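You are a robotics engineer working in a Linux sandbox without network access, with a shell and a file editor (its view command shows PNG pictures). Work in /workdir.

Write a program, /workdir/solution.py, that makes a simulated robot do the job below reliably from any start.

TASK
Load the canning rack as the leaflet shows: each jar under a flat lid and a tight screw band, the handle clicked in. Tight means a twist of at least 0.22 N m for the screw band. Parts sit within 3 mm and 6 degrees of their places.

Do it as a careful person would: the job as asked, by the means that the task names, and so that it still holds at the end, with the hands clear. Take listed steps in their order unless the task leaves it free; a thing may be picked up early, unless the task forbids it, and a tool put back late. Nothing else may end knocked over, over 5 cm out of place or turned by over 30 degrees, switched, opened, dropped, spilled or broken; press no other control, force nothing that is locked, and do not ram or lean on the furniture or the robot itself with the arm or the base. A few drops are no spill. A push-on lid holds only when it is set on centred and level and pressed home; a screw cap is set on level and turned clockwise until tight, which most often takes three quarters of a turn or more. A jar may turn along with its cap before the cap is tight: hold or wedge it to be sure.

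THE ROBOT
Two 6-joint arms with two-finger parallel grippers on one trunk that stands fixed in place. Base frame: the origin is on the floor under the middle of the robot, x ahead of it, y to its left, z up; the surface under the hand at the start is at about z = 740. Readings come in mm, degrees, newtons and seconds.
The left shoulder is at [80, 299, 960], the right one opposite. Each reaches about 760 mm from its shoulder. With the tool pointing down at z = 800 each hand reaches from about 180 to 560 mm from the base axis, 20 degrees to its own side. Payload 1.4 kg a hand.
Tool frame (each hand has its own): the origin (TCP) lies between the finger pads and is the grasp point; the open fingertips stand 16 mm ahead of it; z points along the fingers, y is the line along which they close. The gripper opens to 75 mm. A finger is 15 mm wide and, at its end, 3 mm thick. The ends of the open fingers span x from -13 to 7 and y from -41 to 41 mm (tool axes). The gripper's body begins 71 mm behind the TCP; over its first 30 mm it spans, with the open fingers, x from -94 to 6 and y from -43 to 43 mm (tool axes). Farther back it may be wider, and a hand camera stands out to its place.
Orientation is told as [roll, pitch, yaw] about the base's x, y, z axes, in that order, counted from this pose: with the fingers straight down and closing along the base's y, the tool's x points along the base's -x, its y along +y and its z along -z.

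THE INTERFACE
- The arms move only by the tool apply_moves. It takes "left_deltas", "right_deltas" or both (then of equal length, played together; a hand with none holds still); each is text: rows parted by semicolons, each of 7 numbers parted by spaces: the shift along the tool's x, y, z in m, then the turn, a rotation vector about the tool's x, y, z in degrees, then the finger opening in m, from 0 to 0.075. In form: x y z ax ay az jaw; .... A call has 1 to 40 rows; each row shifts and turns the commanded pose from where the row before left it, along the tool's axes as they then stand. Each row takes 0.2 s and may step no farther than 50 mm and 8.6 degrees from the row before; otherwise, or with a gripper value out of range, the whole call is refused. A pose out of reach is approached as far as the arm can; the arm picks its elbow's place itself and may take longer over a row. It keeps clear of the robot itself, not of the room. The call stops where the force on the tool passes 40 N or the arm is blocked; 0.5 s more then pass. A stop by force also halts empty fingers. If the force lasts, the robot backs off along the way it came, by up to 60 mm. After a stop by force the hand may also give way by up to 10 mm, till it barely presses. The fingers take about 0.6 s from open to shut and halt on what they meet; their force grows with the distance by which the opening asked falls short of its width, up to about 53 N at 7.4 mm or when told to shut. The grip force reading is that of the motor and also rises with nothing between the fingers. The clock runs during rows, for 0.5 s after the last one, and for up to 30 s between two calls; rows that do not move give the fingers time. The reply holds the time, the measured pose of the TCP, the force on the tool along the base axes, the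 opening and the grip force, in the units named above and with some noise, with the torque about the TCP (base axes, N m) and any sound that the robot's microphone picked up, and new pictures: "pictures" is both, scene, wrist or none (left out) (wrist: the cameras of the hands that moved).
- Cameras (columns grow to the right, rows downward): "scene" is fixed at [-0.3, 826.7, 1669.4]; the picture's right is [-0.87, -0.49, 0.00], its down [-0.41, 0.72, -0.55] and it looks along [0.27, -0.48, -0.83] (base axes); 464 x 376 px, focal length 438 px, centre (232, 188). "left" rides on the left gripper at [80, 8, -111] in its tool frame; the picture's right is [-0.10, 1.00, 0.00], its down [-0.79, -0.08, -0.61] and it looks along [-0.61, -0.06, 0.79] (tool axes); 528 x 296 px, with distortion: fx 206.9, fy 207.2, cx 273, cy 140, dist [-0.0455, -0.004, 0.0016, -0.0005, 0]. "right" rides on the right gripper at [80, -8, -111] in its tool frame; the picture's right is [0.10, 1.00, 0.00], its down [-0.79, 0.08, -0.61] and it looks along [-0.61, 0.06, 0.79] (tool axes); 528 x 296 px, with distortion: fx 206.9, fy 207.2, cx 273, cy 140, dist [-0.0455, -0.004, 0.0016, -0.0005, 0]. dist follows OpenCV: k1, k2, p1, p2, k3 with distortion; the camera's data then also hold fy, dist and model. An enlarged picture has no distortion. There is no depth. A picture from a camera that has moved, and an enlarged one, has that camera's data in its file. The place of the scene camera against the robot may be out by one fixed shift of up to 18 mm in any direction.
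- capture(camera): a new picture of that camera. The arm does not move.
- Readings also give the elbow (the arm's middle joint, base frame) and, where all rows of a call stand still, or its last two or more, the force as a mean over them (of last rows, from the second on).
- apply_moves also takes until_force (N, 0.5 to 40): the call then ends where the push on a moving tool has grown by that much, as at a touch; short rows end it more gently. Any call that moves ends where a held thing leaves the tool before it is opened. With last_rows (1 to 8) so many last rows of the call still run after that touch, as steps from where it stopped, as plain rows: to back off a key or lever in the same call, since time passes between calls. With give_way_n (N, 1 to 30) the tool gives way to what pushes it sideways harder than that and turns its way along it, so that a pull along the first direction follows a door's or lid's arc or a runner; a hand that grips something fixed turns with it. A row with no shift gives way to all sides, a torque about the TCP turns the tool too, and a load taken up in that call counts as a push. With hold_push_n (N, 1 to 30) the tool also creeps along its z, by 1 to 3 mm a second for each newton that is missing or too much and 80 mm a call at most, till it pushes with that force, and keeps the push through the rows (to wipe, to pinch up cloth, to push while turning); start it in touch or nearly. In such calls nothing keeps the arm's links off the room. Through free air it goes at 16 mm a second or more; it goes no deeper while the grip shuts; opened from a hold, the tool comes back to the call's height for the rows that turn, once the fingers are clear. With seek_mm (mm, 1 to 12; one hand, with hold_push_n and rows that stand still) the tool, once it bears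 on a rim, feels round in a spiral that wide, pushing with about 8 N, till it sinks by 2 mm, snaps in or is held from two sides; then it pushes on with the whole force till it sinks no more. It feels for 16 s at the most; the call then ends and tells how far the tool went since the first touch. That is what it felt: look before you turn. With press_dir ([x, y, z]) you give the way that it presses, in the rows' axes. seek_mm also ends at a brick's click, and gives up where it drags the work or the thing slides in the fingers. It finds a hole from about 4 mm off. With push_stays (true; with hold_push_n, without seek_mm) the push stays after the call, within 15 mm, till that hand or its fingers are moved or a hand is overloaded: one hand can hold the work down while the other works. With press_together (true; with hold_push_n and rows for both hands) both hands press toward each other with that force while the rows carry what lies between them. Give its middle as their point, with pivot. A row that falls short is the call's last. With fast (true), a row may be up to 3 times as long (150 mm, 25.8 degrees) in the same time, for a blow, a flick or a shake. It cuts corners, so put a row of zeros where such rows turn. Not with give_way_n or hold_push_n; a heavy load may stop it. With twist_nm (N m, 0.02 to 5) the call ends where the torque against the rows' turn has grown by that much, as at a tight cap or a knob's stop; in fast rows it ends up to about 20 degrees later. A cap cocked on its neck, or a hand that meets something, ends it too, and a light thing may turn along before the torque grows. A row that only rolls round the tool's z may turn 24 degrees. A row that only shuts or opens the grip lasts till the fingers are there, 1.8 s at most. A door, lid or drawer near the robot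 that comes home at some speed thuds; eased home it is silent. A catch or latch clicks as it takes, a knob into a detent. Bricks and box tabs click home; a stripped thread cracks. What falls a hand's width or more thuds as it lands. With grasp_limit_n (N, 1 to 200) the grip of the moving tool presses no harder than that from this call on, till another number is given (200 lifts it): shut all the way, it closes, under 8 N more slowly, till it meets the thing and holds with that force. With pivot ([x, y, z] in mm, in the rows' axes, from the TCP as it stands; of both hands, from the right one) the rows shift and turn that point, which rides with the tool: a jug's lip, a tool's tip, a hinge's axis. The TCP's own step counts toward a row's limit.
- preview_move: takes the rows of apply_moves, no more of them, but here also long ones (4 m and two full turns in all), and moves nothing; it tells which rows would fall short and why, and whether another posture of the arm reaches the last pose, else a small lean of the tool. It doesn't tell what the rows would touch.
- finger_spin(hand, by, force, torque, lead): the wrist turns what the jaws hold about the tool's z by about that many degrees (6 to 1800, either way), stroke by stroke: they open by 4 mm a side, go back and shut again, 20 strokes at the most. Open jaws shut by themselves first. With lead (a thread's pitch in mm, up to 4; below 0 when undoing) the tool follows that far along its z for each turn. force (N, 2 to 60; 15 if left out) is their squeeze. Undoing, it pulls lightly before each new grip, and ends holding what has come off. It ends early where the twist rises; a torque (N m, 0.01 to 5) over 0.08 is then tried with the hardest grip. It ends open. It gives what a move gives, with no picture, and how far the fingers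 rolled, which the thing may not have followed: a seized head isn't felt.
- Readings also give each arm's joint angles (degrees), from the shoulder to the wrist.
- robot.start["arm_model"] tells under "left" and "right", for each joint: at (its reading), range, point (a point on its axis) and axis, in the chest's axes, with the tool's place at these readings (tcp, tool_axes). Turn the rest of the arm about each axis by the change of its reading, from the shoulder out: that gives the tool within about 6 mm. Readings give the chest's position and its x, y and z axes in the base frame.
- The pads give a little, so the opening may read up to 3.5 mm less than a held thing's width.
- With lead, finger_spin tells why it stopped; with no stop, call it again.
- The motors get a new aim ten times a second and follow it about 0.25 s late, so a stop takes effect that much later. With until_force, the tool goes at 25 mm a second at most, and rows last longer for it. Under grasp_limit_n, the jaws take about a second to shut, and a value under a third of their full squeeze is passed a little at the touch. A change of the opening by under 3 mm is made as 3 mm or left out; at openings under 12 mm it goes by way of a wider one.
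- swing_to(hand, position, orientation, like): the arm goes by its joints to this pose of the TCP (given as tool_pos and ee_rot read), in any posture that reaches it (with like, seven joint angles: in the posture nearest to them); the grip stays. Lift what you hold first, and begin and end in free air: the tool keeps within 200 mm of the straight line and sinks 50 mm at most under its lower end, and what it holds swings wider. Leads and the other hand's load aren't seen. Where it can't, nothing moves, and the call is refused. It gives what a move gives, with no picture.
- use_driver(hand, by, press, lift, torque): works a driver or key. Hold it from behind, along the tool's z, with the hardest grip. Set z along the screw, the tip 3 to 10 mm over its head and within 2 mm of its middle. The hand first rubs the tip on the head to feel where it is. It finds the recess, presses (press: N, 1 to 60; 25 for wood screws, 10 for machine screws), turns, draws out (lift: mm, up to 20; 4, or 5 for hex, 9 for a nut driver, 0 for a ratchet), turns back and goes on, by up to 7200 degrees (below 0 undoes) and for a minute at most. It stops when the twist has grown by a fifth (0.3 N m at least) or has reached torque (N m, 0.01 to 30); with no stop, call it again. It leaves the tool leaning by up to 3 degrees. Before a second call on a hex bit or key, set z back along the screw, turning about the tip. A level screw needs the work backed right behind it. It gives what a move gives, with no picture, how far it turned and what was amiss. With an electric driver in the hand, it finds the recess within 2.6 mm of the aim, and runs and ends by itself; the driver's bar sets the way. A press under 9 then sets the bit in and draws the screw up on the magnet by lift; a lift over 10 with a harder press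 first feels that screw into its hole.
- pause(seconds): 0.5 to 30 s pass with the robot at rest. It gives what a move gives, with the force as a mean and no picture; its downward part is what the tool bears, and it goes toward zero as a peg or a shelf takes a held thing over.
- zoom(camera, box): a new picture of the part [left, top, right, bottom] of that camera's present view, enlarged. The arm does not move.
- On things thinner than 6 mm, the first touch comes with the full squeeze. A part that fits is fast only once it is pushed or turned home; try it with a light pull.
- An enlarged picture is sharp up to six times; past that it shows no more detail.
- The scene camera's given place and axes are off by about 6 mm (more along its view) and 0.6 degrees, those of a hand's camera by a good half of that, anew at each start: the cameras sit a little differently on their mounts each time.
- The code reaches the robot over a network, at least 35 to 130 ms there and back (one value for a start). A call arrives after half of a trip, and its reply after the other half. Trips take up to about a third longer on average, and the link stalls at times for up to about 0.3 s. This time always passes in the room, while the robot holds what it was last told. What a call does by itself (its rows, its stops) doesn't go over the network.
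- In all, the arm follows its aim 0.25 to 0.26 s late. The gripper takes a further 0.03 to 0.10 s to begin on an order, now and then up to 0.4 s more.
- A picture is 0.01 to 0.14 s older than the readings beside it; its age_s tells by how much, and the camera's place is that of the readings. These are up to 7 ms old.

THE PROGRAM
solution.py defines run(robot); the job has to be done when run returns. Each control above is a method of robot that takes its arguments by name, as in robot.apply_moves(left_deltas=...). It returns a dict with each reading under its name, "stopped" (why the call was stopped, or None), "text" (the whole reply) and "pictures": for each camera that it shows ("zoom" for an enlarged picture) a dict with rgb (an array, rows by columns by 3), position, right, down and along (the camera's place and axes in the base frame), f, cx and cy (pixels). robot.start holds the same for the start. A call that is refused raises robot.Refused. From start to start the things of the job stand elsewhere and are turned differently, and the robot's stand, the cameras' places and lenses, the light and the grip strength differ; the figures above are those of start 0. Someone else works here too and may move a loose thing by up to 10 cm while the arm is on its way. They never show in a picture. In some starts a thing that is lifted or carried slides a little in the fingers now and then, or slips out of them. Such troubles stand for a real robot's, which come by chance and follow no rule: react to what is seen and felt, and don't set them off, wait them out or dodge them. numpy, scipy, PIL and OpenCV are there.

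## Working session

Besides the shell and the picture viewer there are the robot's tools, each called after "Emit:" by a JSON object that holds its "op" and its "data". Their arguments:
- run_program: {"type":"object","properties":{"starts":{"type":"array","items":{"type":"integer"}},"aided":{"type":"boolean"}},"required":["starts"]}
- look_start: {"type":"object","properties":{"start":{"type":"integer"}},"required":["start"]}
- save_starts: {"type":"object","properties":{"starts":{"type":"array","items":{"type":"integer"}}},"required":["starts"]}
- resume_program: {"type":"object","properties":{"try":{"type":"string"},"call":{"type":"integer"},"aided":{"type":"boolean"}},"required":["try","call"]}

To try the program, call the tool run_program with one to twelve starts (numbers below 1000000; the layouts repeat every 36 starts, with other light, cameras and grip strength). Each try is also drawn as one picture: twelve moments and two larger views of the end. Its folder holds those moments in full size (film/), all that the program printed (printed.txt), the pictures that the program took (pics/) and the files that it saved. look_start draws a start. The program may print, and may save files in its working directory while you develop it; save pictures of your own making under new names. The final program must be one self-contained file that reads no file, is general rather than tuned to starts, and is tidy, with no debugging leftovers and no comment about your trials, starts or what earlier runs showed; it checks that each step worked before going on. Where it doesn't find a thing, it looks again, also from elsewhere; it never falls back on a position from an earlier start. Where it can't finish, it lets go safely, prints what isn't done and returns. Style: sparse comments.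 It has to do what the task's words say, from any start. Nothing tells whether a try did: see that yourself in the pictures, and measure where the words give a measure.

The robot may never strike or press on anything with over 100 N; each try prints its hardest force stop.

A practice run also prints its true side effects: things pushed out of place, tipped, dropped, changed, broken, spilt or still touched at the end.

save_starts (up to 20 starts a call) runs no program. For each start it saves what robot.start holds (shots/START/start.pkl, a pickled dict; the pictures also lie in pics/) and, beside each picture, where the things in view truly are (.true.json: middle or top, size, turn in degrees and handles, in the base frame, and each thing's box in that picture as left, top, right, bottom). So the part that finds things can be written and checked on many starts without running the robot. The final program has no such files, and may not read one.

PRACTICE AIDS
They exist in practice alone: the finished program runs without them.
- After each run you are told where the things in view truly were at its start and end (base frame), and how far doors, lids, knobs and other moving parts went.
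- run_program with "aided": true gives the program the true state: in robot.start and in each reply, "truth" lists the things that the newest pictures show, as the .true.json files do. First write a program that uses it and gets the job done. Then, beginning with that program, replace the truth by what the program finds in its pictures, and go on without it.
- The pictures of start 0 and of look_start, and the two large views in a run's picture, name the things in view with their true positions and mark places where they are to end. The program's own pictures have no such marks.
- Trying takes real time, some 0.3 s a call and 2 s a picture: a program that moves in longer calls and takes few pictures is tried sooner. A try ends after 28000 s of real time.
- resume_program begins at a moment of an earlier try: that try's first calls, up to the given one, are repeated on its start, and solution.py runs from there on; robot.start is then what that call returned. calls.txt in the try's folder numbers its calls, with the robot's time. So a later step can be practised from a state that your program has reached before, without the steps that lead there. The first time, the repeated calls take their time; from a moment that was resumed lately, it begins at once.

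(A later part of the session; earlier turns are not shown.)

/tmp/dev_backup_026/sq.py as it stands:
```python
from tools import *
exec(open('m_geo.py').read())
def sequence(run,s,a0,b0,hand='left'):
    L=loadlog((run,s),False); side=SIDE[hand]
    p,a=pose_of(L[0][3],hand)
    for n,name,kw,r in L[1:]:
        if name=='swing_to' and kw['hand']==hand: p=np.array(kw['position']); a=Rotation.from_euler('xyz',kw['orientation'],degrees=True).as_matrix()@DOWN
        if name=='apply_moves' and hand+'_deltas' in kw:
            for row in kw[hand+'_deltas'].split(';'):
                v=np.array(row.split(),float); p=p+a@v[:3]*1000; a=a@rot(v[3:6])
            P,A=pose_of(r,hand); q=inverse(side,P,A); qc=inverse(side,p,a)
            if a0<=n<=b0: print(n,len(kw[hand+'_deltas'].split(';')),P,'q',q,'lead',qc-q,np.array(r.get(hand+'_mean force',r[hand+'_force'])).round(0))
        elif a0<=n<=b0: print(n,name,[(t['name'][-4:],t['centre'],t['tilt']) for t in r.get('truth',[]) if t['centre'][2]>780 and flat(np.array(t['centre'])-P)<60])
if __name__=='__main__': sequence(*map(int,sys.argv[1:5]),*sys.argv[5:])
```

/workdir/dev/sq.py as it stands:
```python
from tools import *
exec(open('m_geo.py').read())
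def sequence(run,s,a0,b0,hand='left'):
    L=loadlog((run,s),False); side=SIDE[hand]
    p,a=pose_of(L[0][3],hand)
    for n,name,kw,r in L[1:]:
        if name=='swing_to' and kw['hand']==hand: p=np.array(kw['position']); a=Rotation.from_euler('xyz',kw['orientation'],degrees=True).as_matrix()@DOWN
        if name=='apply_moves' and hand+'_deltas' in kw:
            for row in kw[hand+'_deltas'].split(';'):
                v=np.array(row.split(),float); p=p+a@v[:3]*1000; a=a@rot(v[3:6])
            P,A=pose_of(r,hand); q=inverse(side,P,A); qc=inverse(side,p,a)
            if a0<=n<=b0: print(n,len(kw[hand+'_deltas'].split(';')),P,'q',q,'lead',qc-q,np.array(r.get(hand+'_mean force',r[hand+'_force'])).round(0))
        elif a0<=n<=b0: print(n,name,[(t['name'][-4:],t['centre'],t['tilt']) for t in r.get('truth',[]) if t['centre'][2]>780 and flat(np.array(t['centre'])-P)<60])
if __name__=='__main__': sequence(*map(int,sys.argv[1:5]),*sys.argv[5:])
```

View /workdir/runs/031_start20/film.png

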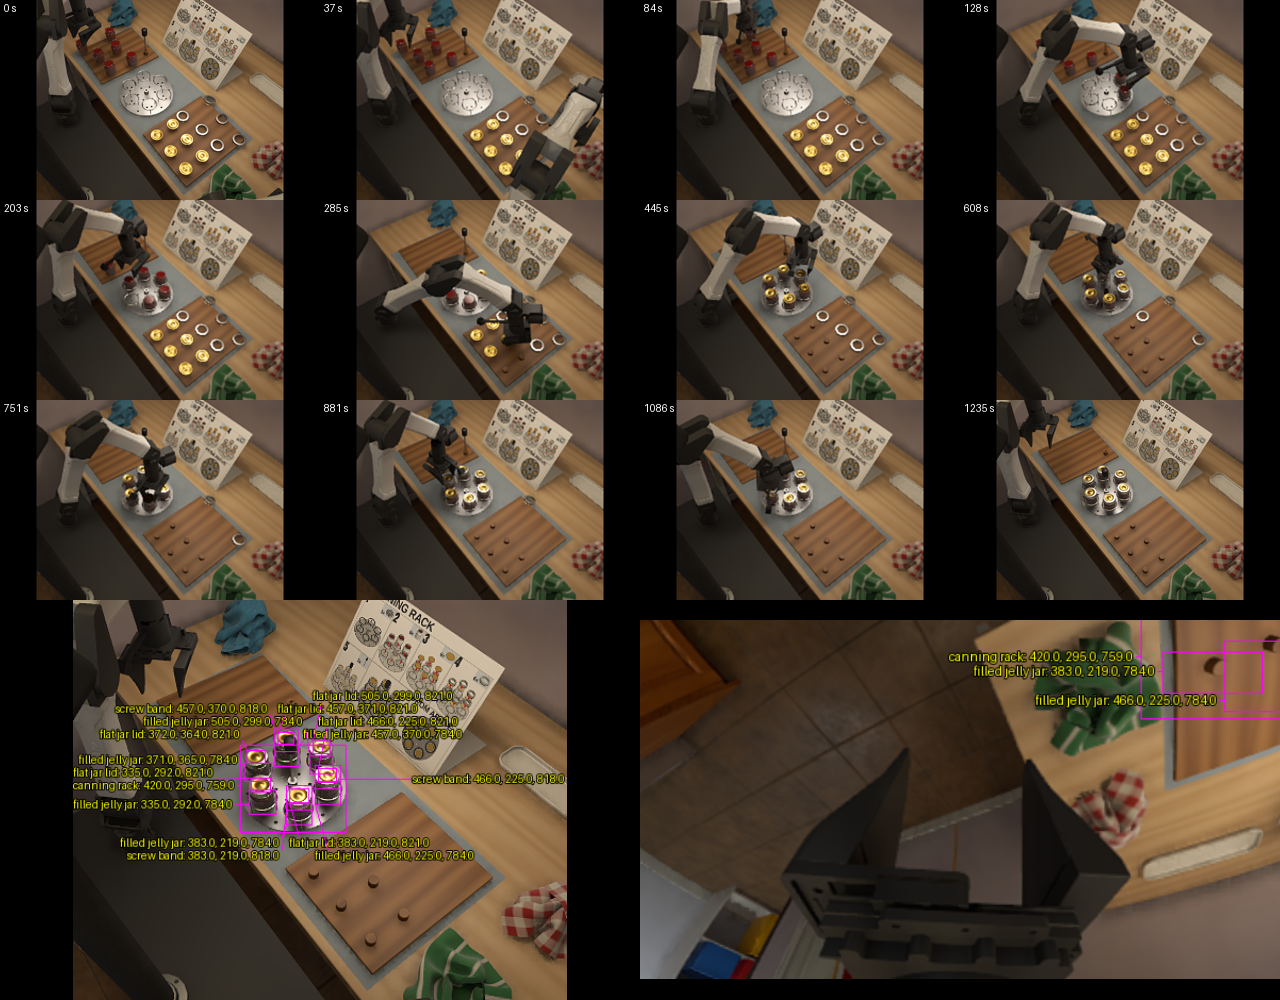

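```bash
cd /workdir/runs; grep -v -E " travel | scan " 031_start26/notes.txt | awk '/ == . \(1 1 1 1 1 1/{f=1} f' | cut -c1-150 | head -120
```

```text
207 264s == 5 (1 1 1 1 1 1)
   identify lid [436.8 -251.7 770.3] [-5.1 1.9 -1.7] share 1.00/0.5 lean [-0.24 0.16 0.00]
210 268s pick left lid [436.8 -251.7 770.3] (76.18 -55.41 46)
214 273s at [0.31 0.72 -0.79] 49.11
215 275s width 46.30
219 281s hold [-4.0 -0.0 10.6] [-13.1 -0.6 20.4] 0.90 [-1.1 2.1 -0.0]
   identify jar [553.5 95.5 818.2] [2.7 1.9 -3.3] share 0.81/0.5 lean [-0.00 0.00 0.00]
222 284s lid at 10.16 [0.27 -0.73 0.82] 76.43
   identify lid [545.6 91.2 824.1] [-5.2 -2.4 0.5] share 0.97/0.5 lean [-4.3 6.2 0.0]
225 287s lid off [-5.2 -2.4 0.5] 7.55 None None
232 298s pinch 1.89 20 [-0.55 -0.39 0.31]
233 300s   width 47.50
   identify lid [550.3 88.5 824.7] [-0.5 -5.1 1.1] share 1.00/0.5 lean [-3.4 -1.9 0.0]
236 303s lid off [-0.5 -5.1 1.1] 3.91 None None
240 309s pinch -7.50 25 [-0.61 1.08 -1.24]
241 311s   width 50.60
   identify lid [551.0 90.8 824.1] [0.2 -2.7 0.5] share 0.98/0.5 lean [-5.6 -3.8 0.0]
244 314s lid off [0.2 -2.7 0.5] 6.74 None None
248 318s pinch 2.93 20 [-1.2 0.3 -1.8]
249 324s   width 46.80
   identify lid [546.0 88.5 810.2] [-4.8 -5.1 -13.4] share 0.60/0.85 lean [16.1 -3.7 -0.5]
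255 331s track 7 [0.31 -0.18 0.03] 746.23
   identify band [547.9 93.3 817.1] [-3.3 -0.1 -11.1] share 0.62/0.5 lean [2.8 8.1 -1.1]
   identify lid [559.4 90.2 799.6] [8.2 -3.2 -22.9] share 0.60/0.85 lean [4.0 6.1 0.9]
   identify jar [549.2 92.8 819.3] [-1.9 -0.6 -1.0] share 0.98/0.5 lean [0.00 0.00 0.00]
258 334s review 5 2 (4 1)
258 334s TROUBLE the lid does not show on its jar
260 338s == 0 (1 1 1 1 1 4)
   identify lid [354.1 -259.8 771.0] [-2.7 -4.4 -1.0] share 0.88/0.5 lean [1.30 0.85 0.00]
263 342s pick left lid [354.1 -259.8 771.0] (34.00 -61.88 44)
266 345s at [-0.28 -0.14 0.35] 65.54
267 347s width 47.00
271 353s hold [-1.4 0.0 11.3] [-4.3 -0.3 15.2] 0.85 [-0.35 0.55 -0.12]
   identify jar [554.8 179.3 819.6] [3.8 0.8 -0.7] share 0.90/0.5 lean [0.00 0.00 0.00]
274 356s lid at 6.84 [0.8 0.3 1.6] 112.89
   identify lid [548.7 183.6 824.9] [-2.4 5.2 2.4] share 0.98/0.5 lean [2.5 3.6 0.0]
277 359s lid off [-2.4 5.2 2.4] 4.43 None None
280 366s pinch 6.25 10 [-0.08 0.27 0.18]
281 367s   width 47.80
   identify lid [551.0 183.9 824.2] [-0.0 5.4 1.8] share 1.00/0.5 lean [5.2 -2.2 0.0]
284 370s lid off [-0.0 5.4 1.8] 5.69 None None
287 375s pinch -5.21 15 [0.99 0.37 -0.07]
288 377s   width 47.50
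   identify lid [554.3 179.2 824.0] [3.3 0.7 1.6] share 0.92/0.5 lean [-2.8 -4.8 0.0]
291 380s lid off [3.3 0.7 1.6] 5.53 None None
294 386s pinch 1.84 10 [-0.40 -0.73 1.17]
295 387s   width 47.50
   identify lid [552.4 181.0 822.9] [1.3 2.6 0.5] share 0.97/0.5 lean [-0.51 1.06 0.00]
298 390s lid off [1.3 2.6 0.5] 1.18 None None
298 390s == 4 (3 1 1 1 1 4)
   identify lid [432.7 -164.6 771.6] [-4.1 -3.4 -0.4] share 0.97/0.5 lean [1.24 0.98 0.00]
301 396s pick left lid [432.7 -164.6 771.6] (25.40 -50.75 34)
304 400s at [-0.51 0.23 0.06] 63.63
305 401s width 46.60
309 406s hold [-1.0 -0.0 10.7] [-0.0 0.0 10.6] 0.94 [-1.31 -1.43 -0.00]
   identify jar [478.9 50.8 820.2] [1.34 -0.08 0.01] share 0.93/0.5 lean [-0.00 0.00 0.00]
312 410s lid at 6.88 [0.19 -0.46 0.27] 101.50
   identify lid [477.9 49.7 823.5] [0.29 -1.15 1.03] share 0.96/0.5 lean [-0.48 -0.37 0.00]
315 413s lid off [0.29 -1.15 1.03] 0.60 None None
315 413s == 1 (3 1 1 1 3 4)
   identify lid [348.0 -166.7 772.1] [-5.4 -1.1 0.1] share 0.97/0.5 lean [-0.39 0.08 0.00]
318 416s pick left lid [348.0 -166.7 772.1] (18.07 -72.78 25)
320 419s at [-0.5 -0.4 1.7] 65.17
321 420s width 46.60
325 426s hold [1.5 -0.0 10.8] [1.3 -0.1 11.4] 0.94 [-0.58 0.05 0.00]
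   identify jar [478.9 222.6 820.1] [1.5 1.7 -0.2] share 0.97/0.5 lean [-0.00 0.00 0.00]
331 434s lid at 5.30 [0.46 -0.05 1.42] 108.43
   identify lid [479.1 223.1 823.7] [1.7 2.2 1.3] share 0.99/0.5 lean [-0.53 -0.27 0.00]
334 436s lid off [1.7 2.2 1.3] 0.60 None None
334 436s == 3 (3 3 1 1 3 4)
   identify lid [429.4 -72.1 771.7] [-3.7 -1.2 -0.3] share 0.94/0.5 lean [1.8 1.6 0.0]
337 440s pick left lid [429.4 -72.1 771.7] (10.00 -44.83 20)
340 444s at [-0.93 -0.37 0.22] 68.42
341 445s width 47.00
345 450s hold [-0.0 0.0 9.7] [0.8 0.0 9.9] 0.88 [-1.33 -0.89 0.00]
   identify jar [403.7 93.3 821.1] [-0.24 0.00 0.84] share 0.91/0.5 lean [-0.00 0.00 0.00]
350 456s lid at 6.69 [1.00 -0.34 1.15] 108.79
   identify lid [404.5 92.2 823.8] [0.62 -1.12 1.35] share 1.00/0.5 lean [0.84 1.08 0.00]
353 459s lid off [0.62 -1.12 1.35] 1.37 None None
353 459s == 2 (3 3 1 3 3 4)
   identify lid [344.2 -77.2 771.3] [-4.6 -1.7 -0.7] share 0.98/0.5 lean [-0.66 -0.26 0.00]
356 462s pick left lid [344.2 -77.2 771.3] (2.25 -67.43 10)
358 465s at [-0.05 0.25 1.32] 71.09
359 466s width 47.00
363 471s hold [0.4 0.0 10.2] [0.1 -0.0 10.7] 0.98 [-0.35 0.76 0.00]
   identify jar [402.7 179.0 819.4] [-1.17 0.74 -0.86] share 1.00/0.5 lean [0.00 0.00 0.00]
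366 475s lid at 5.54 [-0.01 -0.06 0.27] 106.77
   identify lid [402.8 179.6 822.7] [-1.08 1.35 0.28] share 0.97/0.5 lean [-0.51 -0.81 0.00]
369 478s lid off [-1.08 1.35 0.28] 0.96 None None
369 478s == 5 (3 3 3 3 3 4)
369 478s strokes 30 150.00
   identify band [544.9 88.3 816.9] [-6.3 -5.2 -11.4] share 0.68/0.85 lean [-0.37 -0.11 0.00]
376 488s track 7 [-1.15 0.89 0.02] 746.40
   identify band [547.6 93.3 818.8] [-2.4 -1.1 -9.6] share 0.67/0.5 lean [2.7 8.4 -1.2]
   identify lid [557.5 87.6 802.8] [7.4 -6.8 -19.8] share 0.57/0.85 lean [-4.1 12.2 -0.4]
   identify jar [549.6 92.5 819.6] [-0.4 -1.9 -0.8] share 1.00/0.5 lean [0.00 0.00 0.00]
379 490s review 5 4 (4 1)
379 490s TROUBLE the band does not show on its jar
381 494s == 5 (3 3 3 3 3 4)
381 494s strokes 25 145.00
   identify band [545.2 89.2 817.6] [-4.8 -5.2 -10.8] share 0.71/0.5 lean [-0.36 -0.25 0.00]
384 497s band height -7.85 0.00
389 504s regrip [-0.7 0.5 -1.5]
390 505s TROUBLE the fingers missed the band on its jar
392 508s == 5 (3 3 3 3 3 4)
392 508s strokes 25 145.00
   identify band [545.0 89.9 816.9] [-5.0 -4.5 -11.5] share 0.69/0.85 lean [-0.40 -0.06 0.00]
399 516s track 7 [0.17 -0.55 -0.00] 746.30
   identify band [547.8 93.4 817.8] [-2.4 -0.4 -10.5] share 0.64/0.5 lean [2.7 7.7 -1.1]
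   identify lid [557.0 87.9 802.6] [6.8 -5.9 -19.9] share 0.60/0.85 lean [-4.4 11.9 -0.3]
   identify jar [548.9 92.9 820.0] [-1.27 -0.86 -0.31] share 1.00/0.5 lean [0.00 0.00 0.00]
402 518s review 5 4 (4 1)
402 518s TROUBLE the band does not show on its jar
404 521s == 5 (3 3 3 3 3 4)
404 521s strokes 25 145.00
   identify band [544.5 89.5 817.3] [-5.6 -4.3 -11.0] share 0.68/0.85 lean [-0.43 -0.03 0.00]
411 531s track 7 [0.03 0.32 -0.04] 746.30
   identify band [548.5 93.3 817.7] [-1.7 -0.8 -10.6] share 0.64/0.5 lean [3.3 7.3 0.9]
   identify lid [558.4 86.8 803.9] [8.2 -7.3 -18.6] share 0.59/0.85 lean [-0.4 16.3 -1.1]
   identify jar [549.4 92.9 820.3] [-0.80 -1.18 -0.01] share 1.00/0.5 lean [0.00 0.00 0.00]
```

```bash
cd /workdir/runs; grep -E "TROUBLE|!!|pick|put down|==" 031_start29/notes.txt | cut -c1-230 | awk '{k=$0; sub(/^[0-9]+ /,"",k); if(k!=p) print; p=k}' | head -70
```

```text
15 !! apply_moves None ["left hand out of reach, approached as far as the arm can: row 6 (row 6: the arm would meet the robot's body; short by 9.0 mm and 6.0 degrees)"]
68 74s == 5 (0 0 0 0 0 0)
71 77s pick left jar [408.2 640.7 824.6] (2.48 44.39 10)
86 99s == 0 (0 0 0 0 0 1)
89 104s pick left jar [268.8 689.0 825.1] (0.00 61.89 10)
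105 127s == 4 (1 0 0 0 0 1)
108 131s pick left jar [338.4 550.6 823.6] (0.00 42.05 10)
125 154s == 1 (1 0 0 0 1 1)
128 158s pick left jar [239.5 586.8 824.8] (0.00 58.03 10)
143 178s == 3 (1 1 0 0 1 1)
146 181s pick left jar [316.7 457.3 823.9] (15.00 31.95 -5)
163 204s == 2 (1 1 0 1 1 1)
187 228s pick left jar [186.6 446.7 823.5] (20.00 49.13 -10)
202 247s == 5 (1 1 1 1 1 1)
205 252s pick left lid [288.0 -64.8 773.5] (0.00 -57.51 10)
218 267s == 0 (1 1 1 1 1 3)
221 270s pick left lid [284.3 25.1 773.5] (0.00 -50.22 10)
236 288s == 4 (3 1 1 1 1 3)
240 !! apply_moves None ["left hand out of reach, approached as far as the arm can: row 25 (row 25: the arm would meet the robot's body; short by 28.0 mm and 0.0 degrees)"]
244 !! apply_moves stopped in row 4 (left hand): the force on the tool passed its limit at 40 N (the readings are from after the stop) (hand on the robot's body); the commanded pose is now the measured one ["stopped in row 4 (left
245 302s TROUBLE the left arm stopped: stopped in row 4 (left hand): the force on the tool passed its limit at 40 N (the readings are from after the stop) (hand on the robot's body); the commanded pose is now the measured one
247 304s == 4 (3 1 1 1 1 3)
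253 311s pick left lid [291.1 -154.9 774.1] (5.39 -62.97 15)
267 328s == 1 (3 1 1 1 3 3)
271 !! apply_moves None ["left hand out of reach, approached as far as the arm can: row 21 (row 21: the arm would meet the robot's body; short by 31.0 mm and 0.0 degrees)"]
276 343s pick left lid [207.1 -159.2 774.3] (24.77 2.30 0)
296 370s == 3 (3 3 1 1 3 3)
300 !! apply_moves None ["left hand out of reach, approached as far as the arm can: row 28 (row 28: the arm would meet the robot's body; short by 29.0 mm and 0.0 degrees)"]
310 !! apply_moves None ["left hand out of reach, approached as far as the arm can: row 21 (row 21: the arm would meet the robot's body; short by 31.0 mm and 0.0 degrees)"]
320 !! apply_moves None ["left hand out of reach, approached as far as the arm can: row 26 (row 26: the arm would meet the robot's body; short by 33.0 mm and 0.0 degrees)"]
330 !! apply_moves None ["left hand out of reach, approached as far as the arm can: row 19 (row 19: the arm would meet the robot's body; short by 30.0 mm and 0.0 degrees)"]
340 !! apply_moves None ["left hand out of reach, approached as far as the arm can: row 26 (row 26: the arm would meet the robot's body; short by 28.0 mm and 0.0 degrees)"]
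350 !! apply_moves None ["left hand out of reach, approached as far as the arm can: row 26 (row 26: the arm would meet the robot's body; short by 29.0 mm and 0.0 degrees)"]
360 !! apply_moves None ["left hand out of reach, approached as far as the arm can: row 26 (row 26: the arm would meet the robot's body; short by 30.0 mm and 0.0 degrees)"]
412 !! apply_moves None ["left hand out of reach, approached as far as the arm can: row 21 (row 21: the arm would meet the robot's body; short by 29.0 mm and 0.0 degrees)"]
440 !! apply_moves None ["left hand out of reach, approached as far as the arm can: row 28 (row 28: the arm would meet the robot's body; short by 31.0 mm and 0.0 degrees)"]
446 572s TROUBLE no lid could be brought within reach
448 575s == 3 (3 3 1 1 3 3)
551 !! apply_moves None ["left hand out of reach, approached as far as the arm can: row 25 (row 25: the arm would meet the robot's body; short by 30.0 mm and 0.0 degrees)"]
579 !! apply_moves None ["left hand out of reach, approached as far as the arm can: row 18 (row 18: the arm would meet the robot's body; short by 31.0 mm and 0.0 degrees)"]
690 836s pick left lid [412.7 201.2 782.7] (49.90 -45.56 5)
697 846s TROUBLE the fingers missed the lid
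699 848s == 3 (3 3 1 1 3 3)
723 873s TROUBLE a lid is out of reach
725 876s == 3 (3 3 1 1 3 3)
728 878s TROUBLE a lid is out of reach
730 881s == 3 (3 3 1 1 3 3)
733 884s TROUBLE a lid is out of reach
735 887s == 3 (3 3 1 1 3 3)
738 889s TROUBLE a lid is out of reach
740 892s == 3 (3 3 1 1 3 3)
743 895s TROUBLE a lid is out of reach
745 898s == 3 (3 3 1 1 3 3)
827 989s TROUBLE a lid is out of reach
```

```bash
cd /workdir/runs; awk '/\(5 5 5 5 5 5/{f=1} f' 031_start30/notes.txt | grep -v travel | cut -c1-170 | head -60
```

```text
827 1166s == 5 (5 5 5 5 5 5)
830 1170s locate handle [627.0 373.6 912.5] 0.68
830 1170s pick left handle [628.2 373.7 911.8] (28.38 7.06 38)
833 1174s at [0.2 -0.3 1.6] 66.42
834 1176s width 26.20
838 1181s track 3 [-3.1 0.9 -0.4] 746.76
839 1181s socket False
842 1182s track 3 [-4.0 0.6 -0.1] 746.69
843 1182s socket False
846 1186s track 5 [-1.7 0.5 -0.2] 747.67
849 1189s track 0 [0.00 0.00 0.00] 747.00
850 1189s socket False
853 1191s track 3 [-0.37 0.65 0.52] 746.52
854 1191s socket False
857 1194s track 4 [0.13 -0.42 -0.06] 746.46
860 1198s rod 38.22 [-0.9 2.4 -0.0] 0.28 False
866 1206s land [0.00 0.00 0.00] [-0.99 -0.29 -0.26] 0.30
875 1217s land [0.00 0.00 0.00] [0.1 -2.2 -0.4] 0.35
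884 1229s land [-2.2 0.0 0.0] [-2.4 -0.3 -0.3] 0.29
889 1235s land [2.2 0.0 0.0] [3.5 0.9 -0.1] 0.23
898 1246s land [0.0 -2.2 0.0] [0.5 -2.5 -0.6] 0.21
905 1255s land [0.0 2.2 0.0] [0.9 2.7 -0.4] 0.16
910 1262s land [-4.4 0.0 0.0] [-4.4 -0.3 -0.2] 0.61
919 1273s land [4.4 0.0 0.0] [3.7 1.1 -0.2] 0.31
927 1283s land [-2.2 -2.2 0.0] [-1.8 -1.2 0.0] 0.09
932 1290s land [-2.2 2.2 0.0] [-2.1 1.1 -0.4] 0.14
938 1297s land [2.2 -2.2 0.0] [2.5 -3.5 -0.7] 0.00
943 1304s land [2.2 2.2 0.0] [3.6 3.3 -0.4] 0.16
950 1313s land [-4.4 -2.2 0.0] [-3.6 -2.0 -0.5] 0.17
959 1324s land [-4.4 2.2 0.0] [-3.8 1.7 -0.4] 0.18
968 1335s land [4.4 -2.2 0.0] [5.2 -1.8 -0.7] -0.05
976 1345s land [4.4 2.2 0.0] [4.4 3.1 -0.4] 0.18
984 1356s land [-6.6 0.0 0.0] [-14.1 0.4 -9.8] -24.86
985 1357s down [-26.7 10.4 -25.7] False
992 1366s land [6.6 0.0 0.0] [-0.0 1.6 -8.6] -27.57
993 1368s down [-19.4 7.3 -26.6] False
1000 1377s land [-6.6 -2.2 0.0] [-11.3 -2.3 -6.8] -27.39
1001 1378s down [-31.6 10.0 -26.9] False
1007 1386s land [-6.6 2.2 0.0] [-16.4 1.6 -10.9] -27.49
1008 1388s down [-31.2 12.1 -27.2] False
1019 1402s land [6.6 -2.2 0.0] [-0.5 -3.1 -7.5] -30.42
1020 1403s down [-24.0 5.8 -29.0] False
1031 1417s land [6.6 2.2 0.0] [-0.0 1.8 -10.8] -33.06
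1032 1419s down [-18.6 9.1 -30.5] False
1034 1422s TROUBLE the handle does not go into its socket
1036 1424s == 5 (5 5 5 5 5 5)
1039 1426s track 3 [-0.67 0.49 -0.24] 748.61
1040 1426s socket False
1043 1428s track 0 [0.00 0.00 0.00] 747.00
1044 1428s socket False
1047 1432s track 4 [0.51 0.45 0.15] 746.33
1050 1435s track 0 [0.00 0.00 0.00] 747.00
1051 1435s socket False
1054 1437s track 0 [0.00 0.00 0.00] 747.00
1055 1437s socket False
1058 1440s track 4 [0.59 -0.72 -0.05] 746.41
1061 1444s rod 38.22 [-0.05 -0.63 -0.00] 0.23 False
1066 1451s land [0.00 0.00 0.00] [-5.8 0.6 -7.1] -31.13
1067 1453s down [-24.3 12.0 -29.2] False
1078 1466s land [0.00 0.00 0.00] [-6.3 -0.6 -6.8] -30.71
```

```bash
cd /workdir/dev; cat pl.py; python3 pl.py 31:26 4 1.0 210 219 225 236 244 252 258 271 277 2>&1 | tail -3
```

```text
from tools import *
# pl.py run[:start] cols scale [from to] : wrist/zoom pictures of a log, labelled with call numbers
a=sys.argv[1].split(':'); L=loadlog((int(a[0]),int(a[1])) if len(a)>1 else int(a[0]))
sel=sys.argv[4:]
def want(n):
    if not sel: return True
    for s in sel:
        if '-' in s:
            x,y=s.split('-')
            if int(x)<=n<=int(y): return True
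        elif int(s)==n: return True
ims=[]
for n,name,kw,r in L[1:]:
    for c,p in r['pictures'].items():
        if (c!='scene' or sel) and want(n):
            im=rgb(p)['rgb'].copy(); cv2.putText(im,str(n),(4,16),0,.55,(0,255,255),2); ims.append(im)
show(ims[:30],int(sys.argv[2]),float(sys.argv[3]))
```

View /workdir/dev/sheet.png

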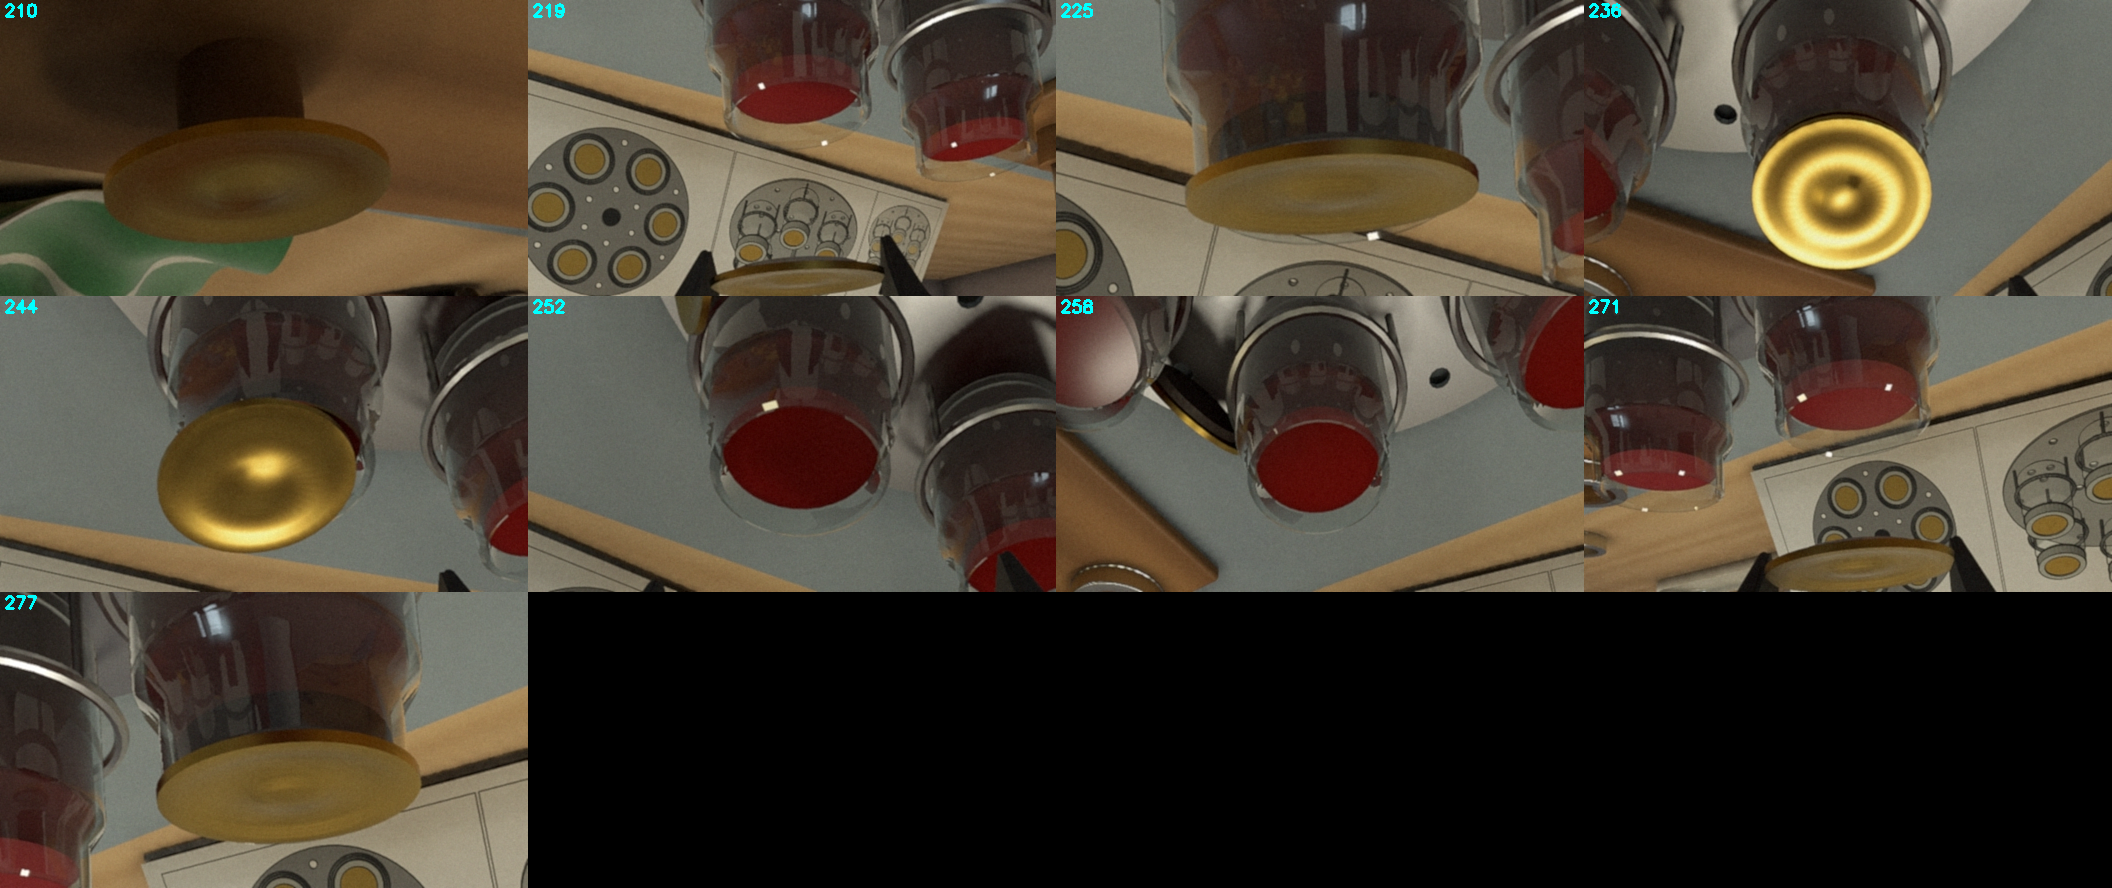

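```bash
cd /workdir/dev; sed -n '/^236 /,/^300 /p' ../runs/031_start29/notes.txt | cut -c1-260 | grep -v "^2[5-6]" | head -50; python3 sq.py 31 29 236 246 | cut -c1-160; python3 pl.py 31:29 4 1.0 236-250 268-280
```

```text
236 288s lid off [3.8 -2.0 -0.8] 0.55 None None
236 288s == 4 (3 1 1 1 1 3)
236 288s travel 1 28.50 24
   identify lid [200.2 25.8 772.0] [0.00 0.00 0.00] share 0.00/0.85 lean [0.00 0.00 0.00]
239 292s travel 8 -11.09 24
240 !! apply_moves None ["left hand out of reach, approached as far as the arm can: row 25 (row 25: the arm would meet the robot's body; short by 28.0 mm and 0.0 degrees)"]
   identify lid [200.2 25.8 772.0] [0.00 0.00 0.00] share 0.00/0.85 lean [0.00 0.00 0.00]
243 299s travel 1 81.27 24
244 !! apply_moves stopped in row 4 (left hand): the force on the tool passed its limit at 40 N (the readings are from after the stop) (hand on the robot's body); the commanded pose is now the measured one ["stopped in row 4 (left hand): the force on the tool 
245 302s TROUBLE the left arm stopped: stopped in row 4 (left hand): the force on the tool passed its limit at 40 N (the readings are from after the stop) (hand on the robot's body); the commanded pose is now the measured one
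247 304s == 4 (3 1 1 1 1 3)
247 304s travel 1 103.14 24
   identify lid [291.1 -154.9 774.1] [-1.5 1.1 2.1] share 0.97/0.5 lean [-0.56 0.13 0.00]
   identify jar [334.9 162.8 819.1] [1.5 -2.4 -1.6] share 0.88/0.5 lean [-0.00 0.00 0.00]
   identify lid [334.8 163.3 823.1] [1.3 -1.9 0.2] share 0.93/0.5 lean [0.7 1.9 0.0]
   identify lid [216.2 -161.7 763.7] [11.5 2.9 -8.3] share 0.27/0.85 lean [10.4 3.5 0.5]
270 332s travel 8 -11.39 24
271 !! apply_moves None ["left hand out of reach, approached as far as the arm can: row 21 (row 21: the arm would meet the robot's body; short by 31.0 mm and 0.0 degrees)"]
   identify lid [207.1 -159.2 774.3] [2.4 5.4 2.3] share 0.94/0.5 lean [1.33 0.86 0.00]
274 338s travel 3 32.28 24
276 343s pick left lid [207.1 -159.2 774.3] (24.77 2.30 0)
278 346s at [1.43 -0.72 1.32] 60.95
279 348s width 47.10
280 349s travel 1 32.04 24
283 354s hold [0.8 0.0 10.0] [-0.5 0.0 10.8] 1.03 [-1.0 1.6 0.0]
   identify jar [324.8 335.7 818.5] [2.4 0.9 -2.2] share 1.00/0.5 lean [0.00 0.00 0.00]
286 358s lid at 4.96 [0.1 -0.1 1.6] 123.43
   identify lid [324.2 334.7 823.3] [1.8 -0.2 0.4] share 0.99/0.5 lean [0.1 2.3 0.0]
289 361s lid off [1.8 -0.2 0.4] 2.34 None None
289 361s travel 1 9.59 8.59
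292 366s pinch -6.34 10 [0.45 -1.03 0.78]
293 367s   width 47.40
   identify lid [326.2 336.2 822.4] [3.8 1.3 -0.5] share 0.97/0.5 lean [1.15 0.11 0.00]
296 370s lid off [3.8 1.3 -0.5] 1.15 None None
296 370s == 3 (3 3 1 1 3 3)
296 370s travel 1 28.26 24
   identify lid [201.5 -70.3 772.0] [0.00 0.00 0.00] share 0.00/0.85 lean [0.00 0.00 0.00]
299 374s travel 8 -11.31 24
300 !! apply_moves None ["left hand out of reach, approached as far as the arm can: row 28 (row 28: the arm would meet the robot's body; short by 29.0 mm and 0.0 degrees)"]
236 zoom []
237 12 [184.   23.4 819.8] q [ 57.89  21.47 117.82  39.91  87.99  55.32] lead [-0.06  1.07  0.07 -1.97 -0.58  0.26] [ 0.  0. -1.]
238 swing_to []
239 zoom []
240 27 [166.1  41.7 883.3] q [ 67.84 -22.63 154.56   3.22  91.47   4.49] lead [  0.05   7.51   5.68 -12.93   0.23   0.26] [-0. -0.  1.]
241 swing_to []
242 swing_to []
243 zoom []
244 12 [187.3  -6.5 883.8] q [ 67.19  -8.84 145.63  -2.39  90.48   3.71] lead [ -2.44  26.02 -56.98  74.45  -3.03  -1.33] [ 0. -1. -1.]
245 swing_to []
246 1 [186.9  -6.3 883.5] q [ 67.23  -8.87 145.74  -2.46  90.43   3.66] lead [-0.03  0.03 -0.11  0.08  0.05  0.05] [-0.  0. -0.]
```

View /workdir/dev/sheet.png

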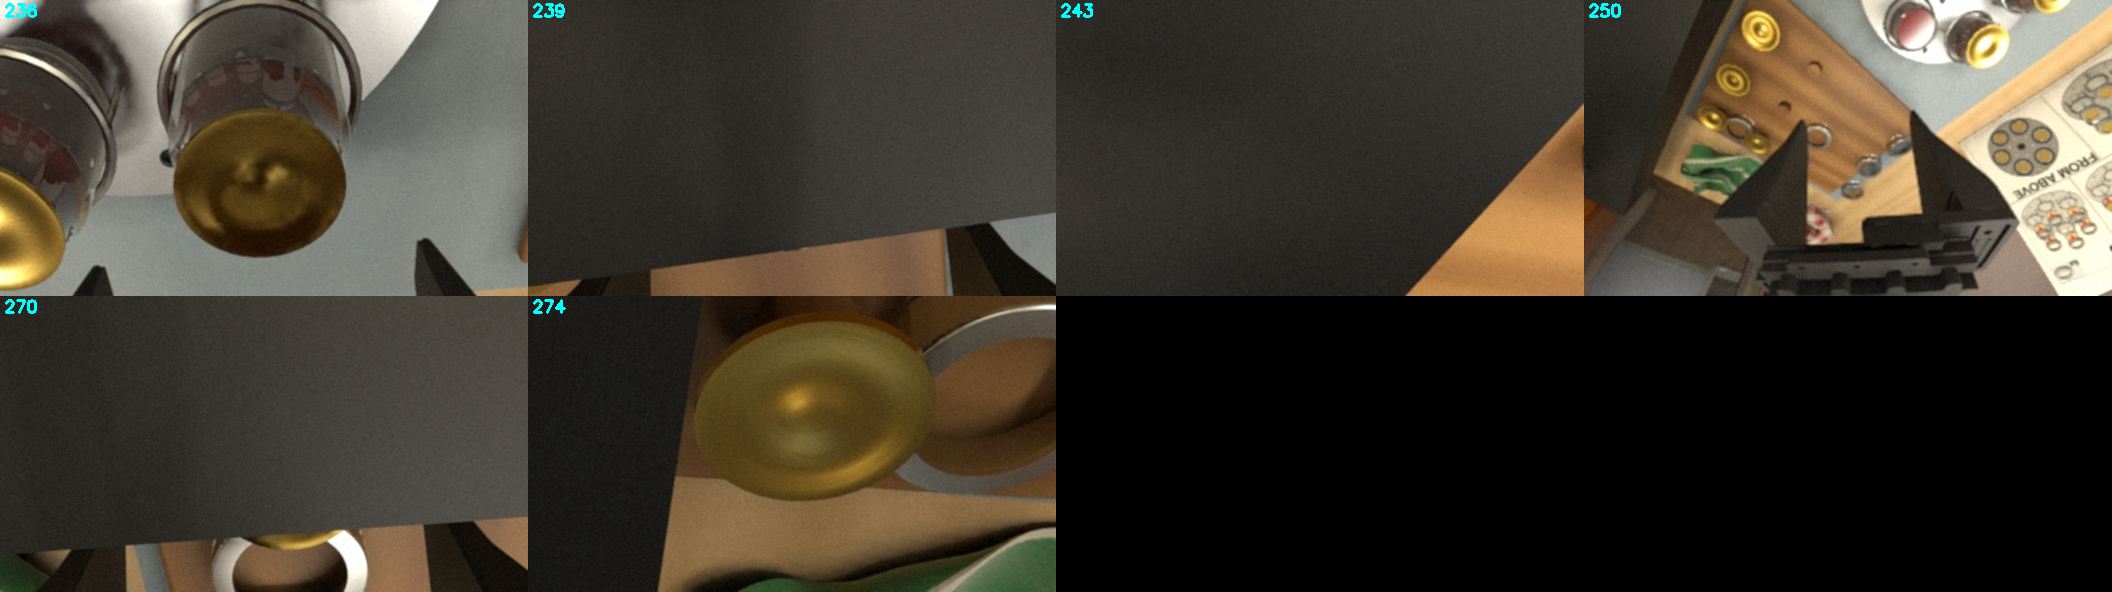

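```bash
cd /workdir/dev; wc -l m_*.py; cat m_geo.py
```

```text
   317 m_arm.py
    38 m_cal.py
   416 m_core.py
    65 m_dev.py
   136 m_geo.py
   277 m_job.py
   433 m_vis.py
   799 m_work.py
  2481 total
import copy
import itertools
from dataclasses import dataclass, field

import cv2
import numpy as np
from scipy import ndimage
from scipy.optimize import least_squares
from scipy.spatial.transform import Rotation

TABLE, BOARD = 740.0, 750.0
PLATE = TABLE + 7.0
SIDE = {"left": 1, "right": -1}
DOWN = np.diag([-1.0, 1.0, -1.0])
UP = np.array([0.0, 0.0, 1.0])
Q_LOW = np.array([-148.0, -88, 2, -88, 2, -118])
Q_HIGH = np.array([173.0, 118, 175, 88, 178, 118])


# ---------------------------------------------------------------- geometry

def rx(deg):
    c, s = np.cos(np.radians(deg)), np.sin(np.radians(deg))
    return np.array([[1, 0, 0], [0, c, -s], [0, s, c]])


def ry(deg):
    c, s = np.cos(np.radians(deg)), np.sin(np.radians(deg))
    return np.array([[c, 0, s], [0, 1, 0], [-s, 0, c]])


def rz(deg):
    c, s = np.cos(np.radians(deg)), np.sin(np.radians(deg))
    return np.array([[c, -s, 0], [s, c, 0], [0, 0, 1]])


def rot(vector):
    return cv2.Rodrigues(np.radians(np.asarray(vector, float)))[0]


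def rotvec(matrix):
    return Rotation.from_matrix(matrix).as_rotvec(degrees=True)


def polar(radius, deg, z=0.0):
    return np.array([radius * np.cos(np.radians(deg)), radius * np.sin(np.radians(deg)), z])


def bearing(v):
    return float(np.degrees(np.arctan2(v[1], v[0])))


def wrap(deg, period=360.0):
    return (deg + period / 2) % period - period / 2


def flat(v):
    return np.hypot(np.asarray(v)[..., 0], np.asarray(v)[..., 1])


def lean_of(axis):
    return float(np.degrees(np.arccos(np.clip(axis[2], -1, 1))))


def levelling(axis):
    """The least turn that sets an axis upright."""
    return rot(np.cross(axis, UP) * lean_of(axis) / (flat(axis) + 1e-9))


def circle(radius, z=0.0, step=30.0):
    a = np.radians(np.arange(0, 360, step))
    return np.c_[radius * np.cos(a), radius * np.sin(a), np.full(len(a), z)]


def at_height(p, z):
    return np.array([p[0], p[1], z], float)


def tool(yaw, tilt):
    """Tool axes with a level closing line, the fingers leaning forward by tilt."""
    return rz(yaw) @ ry(-tilt) @ DOWN


def chain(side, q):
    """Joint origins, joint axes, link mass centres and the tool pose."""
    r1 = rz(-side * q[0])
    r2 = r1 @ ry(q[1])
    r3 = r2 @ ry(q[2] - 90)
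    r4 = r3 @ ry(q[3] - 90)
    r5 = r4 @ rx(side * (q[4] - 90))
    r6 = r5 @ rz(side * q[5]) @ DOWN
    base = np.array([60.0, 300.0 * side, 960.0])
    shoulder = base + 20 * r1[:, 0]
    elbow = shoulder + 264 * r2[:, 2]
    wrist = elbow + r3 @ [245, 0, 60]
    hand = wrist - 74 * r4[:, 2]
    origins = np.array([base, shoulder, elbow, wrist, hand, hand])
    axes = np.array([-side * UP, r1[:, 1], r1[:, 1], r1[:, 1], side * r4[:, 0], side * r5[:, 2]])
    centres = np.array([base, shoulder + 130 * r2[:, 2], elbow + r3 @ [120, 0, 55],
                        wrist - 55 * r4[:, 2], hand, hand + r6 @ [15, 0, 80]])
    return origins, axes, centres, hand + r6 @ [44, 0, 166.33], r6


def forward(side, q):
    return chain(side, q)[3:]


def inverse(side, p, axes):
    w = p - axes @ [44, 0, 166.33] - [60, 300 * side, 960]
    turn = bearing(w)
    m = rz(-turn) @ axes @ DOWN
    pitch = np.arctan2(m[0, 2], m[2, 2])
    u, v = flat(w) - 20 + 74 * np.sin(pitch), w[2] + 74 * np.cos(pitch)
    upper, fore = 264.0, np.hypot(245, 60)
    bend = np.arccos(np.clip((u * u + v * v - upper ** 2 - fore ** 2) / (2 * upper * fore), -1, 1))
    q2 = np.arctan2(u, v) - np.arctan2(fore * np.sin(bend), upper + fore * np.cos(bend))
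    q3 = bend + np.arctan2(60, 245)
    return np.degrees([-side * np.radians(turn), q2, q3, pitch - q2 - q3 + np.pi,
                       np.pi / 2 - side * np.arcsin(np.clip(m[1, 2], -1, 1)),
                       side * np.arctan2(m[1, 0], m[1, 1])])


def wrench_torques(side, q, force, moment=(0, 0, 0)):
    """Joint torques (N m) that balance a push and a twist exerted by the tool."""
    origins, axes, _, p, _ = chain(side, q)
    return (np.cross(axes, p - origins) @ force) / 1000 + axes @ moment


def weight_torques(side, q):
    origins, axes, centres, _, _ = chain(side, q)
    mass = np.array([0, 1.47, 0.98, 0.47, 0.4, 0.6])
    moments = np.cumsum((mass[:, None] * centres)[::-1], 0)[::-1]
    lever = moments - np.cumsum(mass[::-1])[::-1, None] * origins
    return (axes[:, 0] * lever[:, 1] - axes[:, 1] * lever[:, 0]) * 9.81e-3
```

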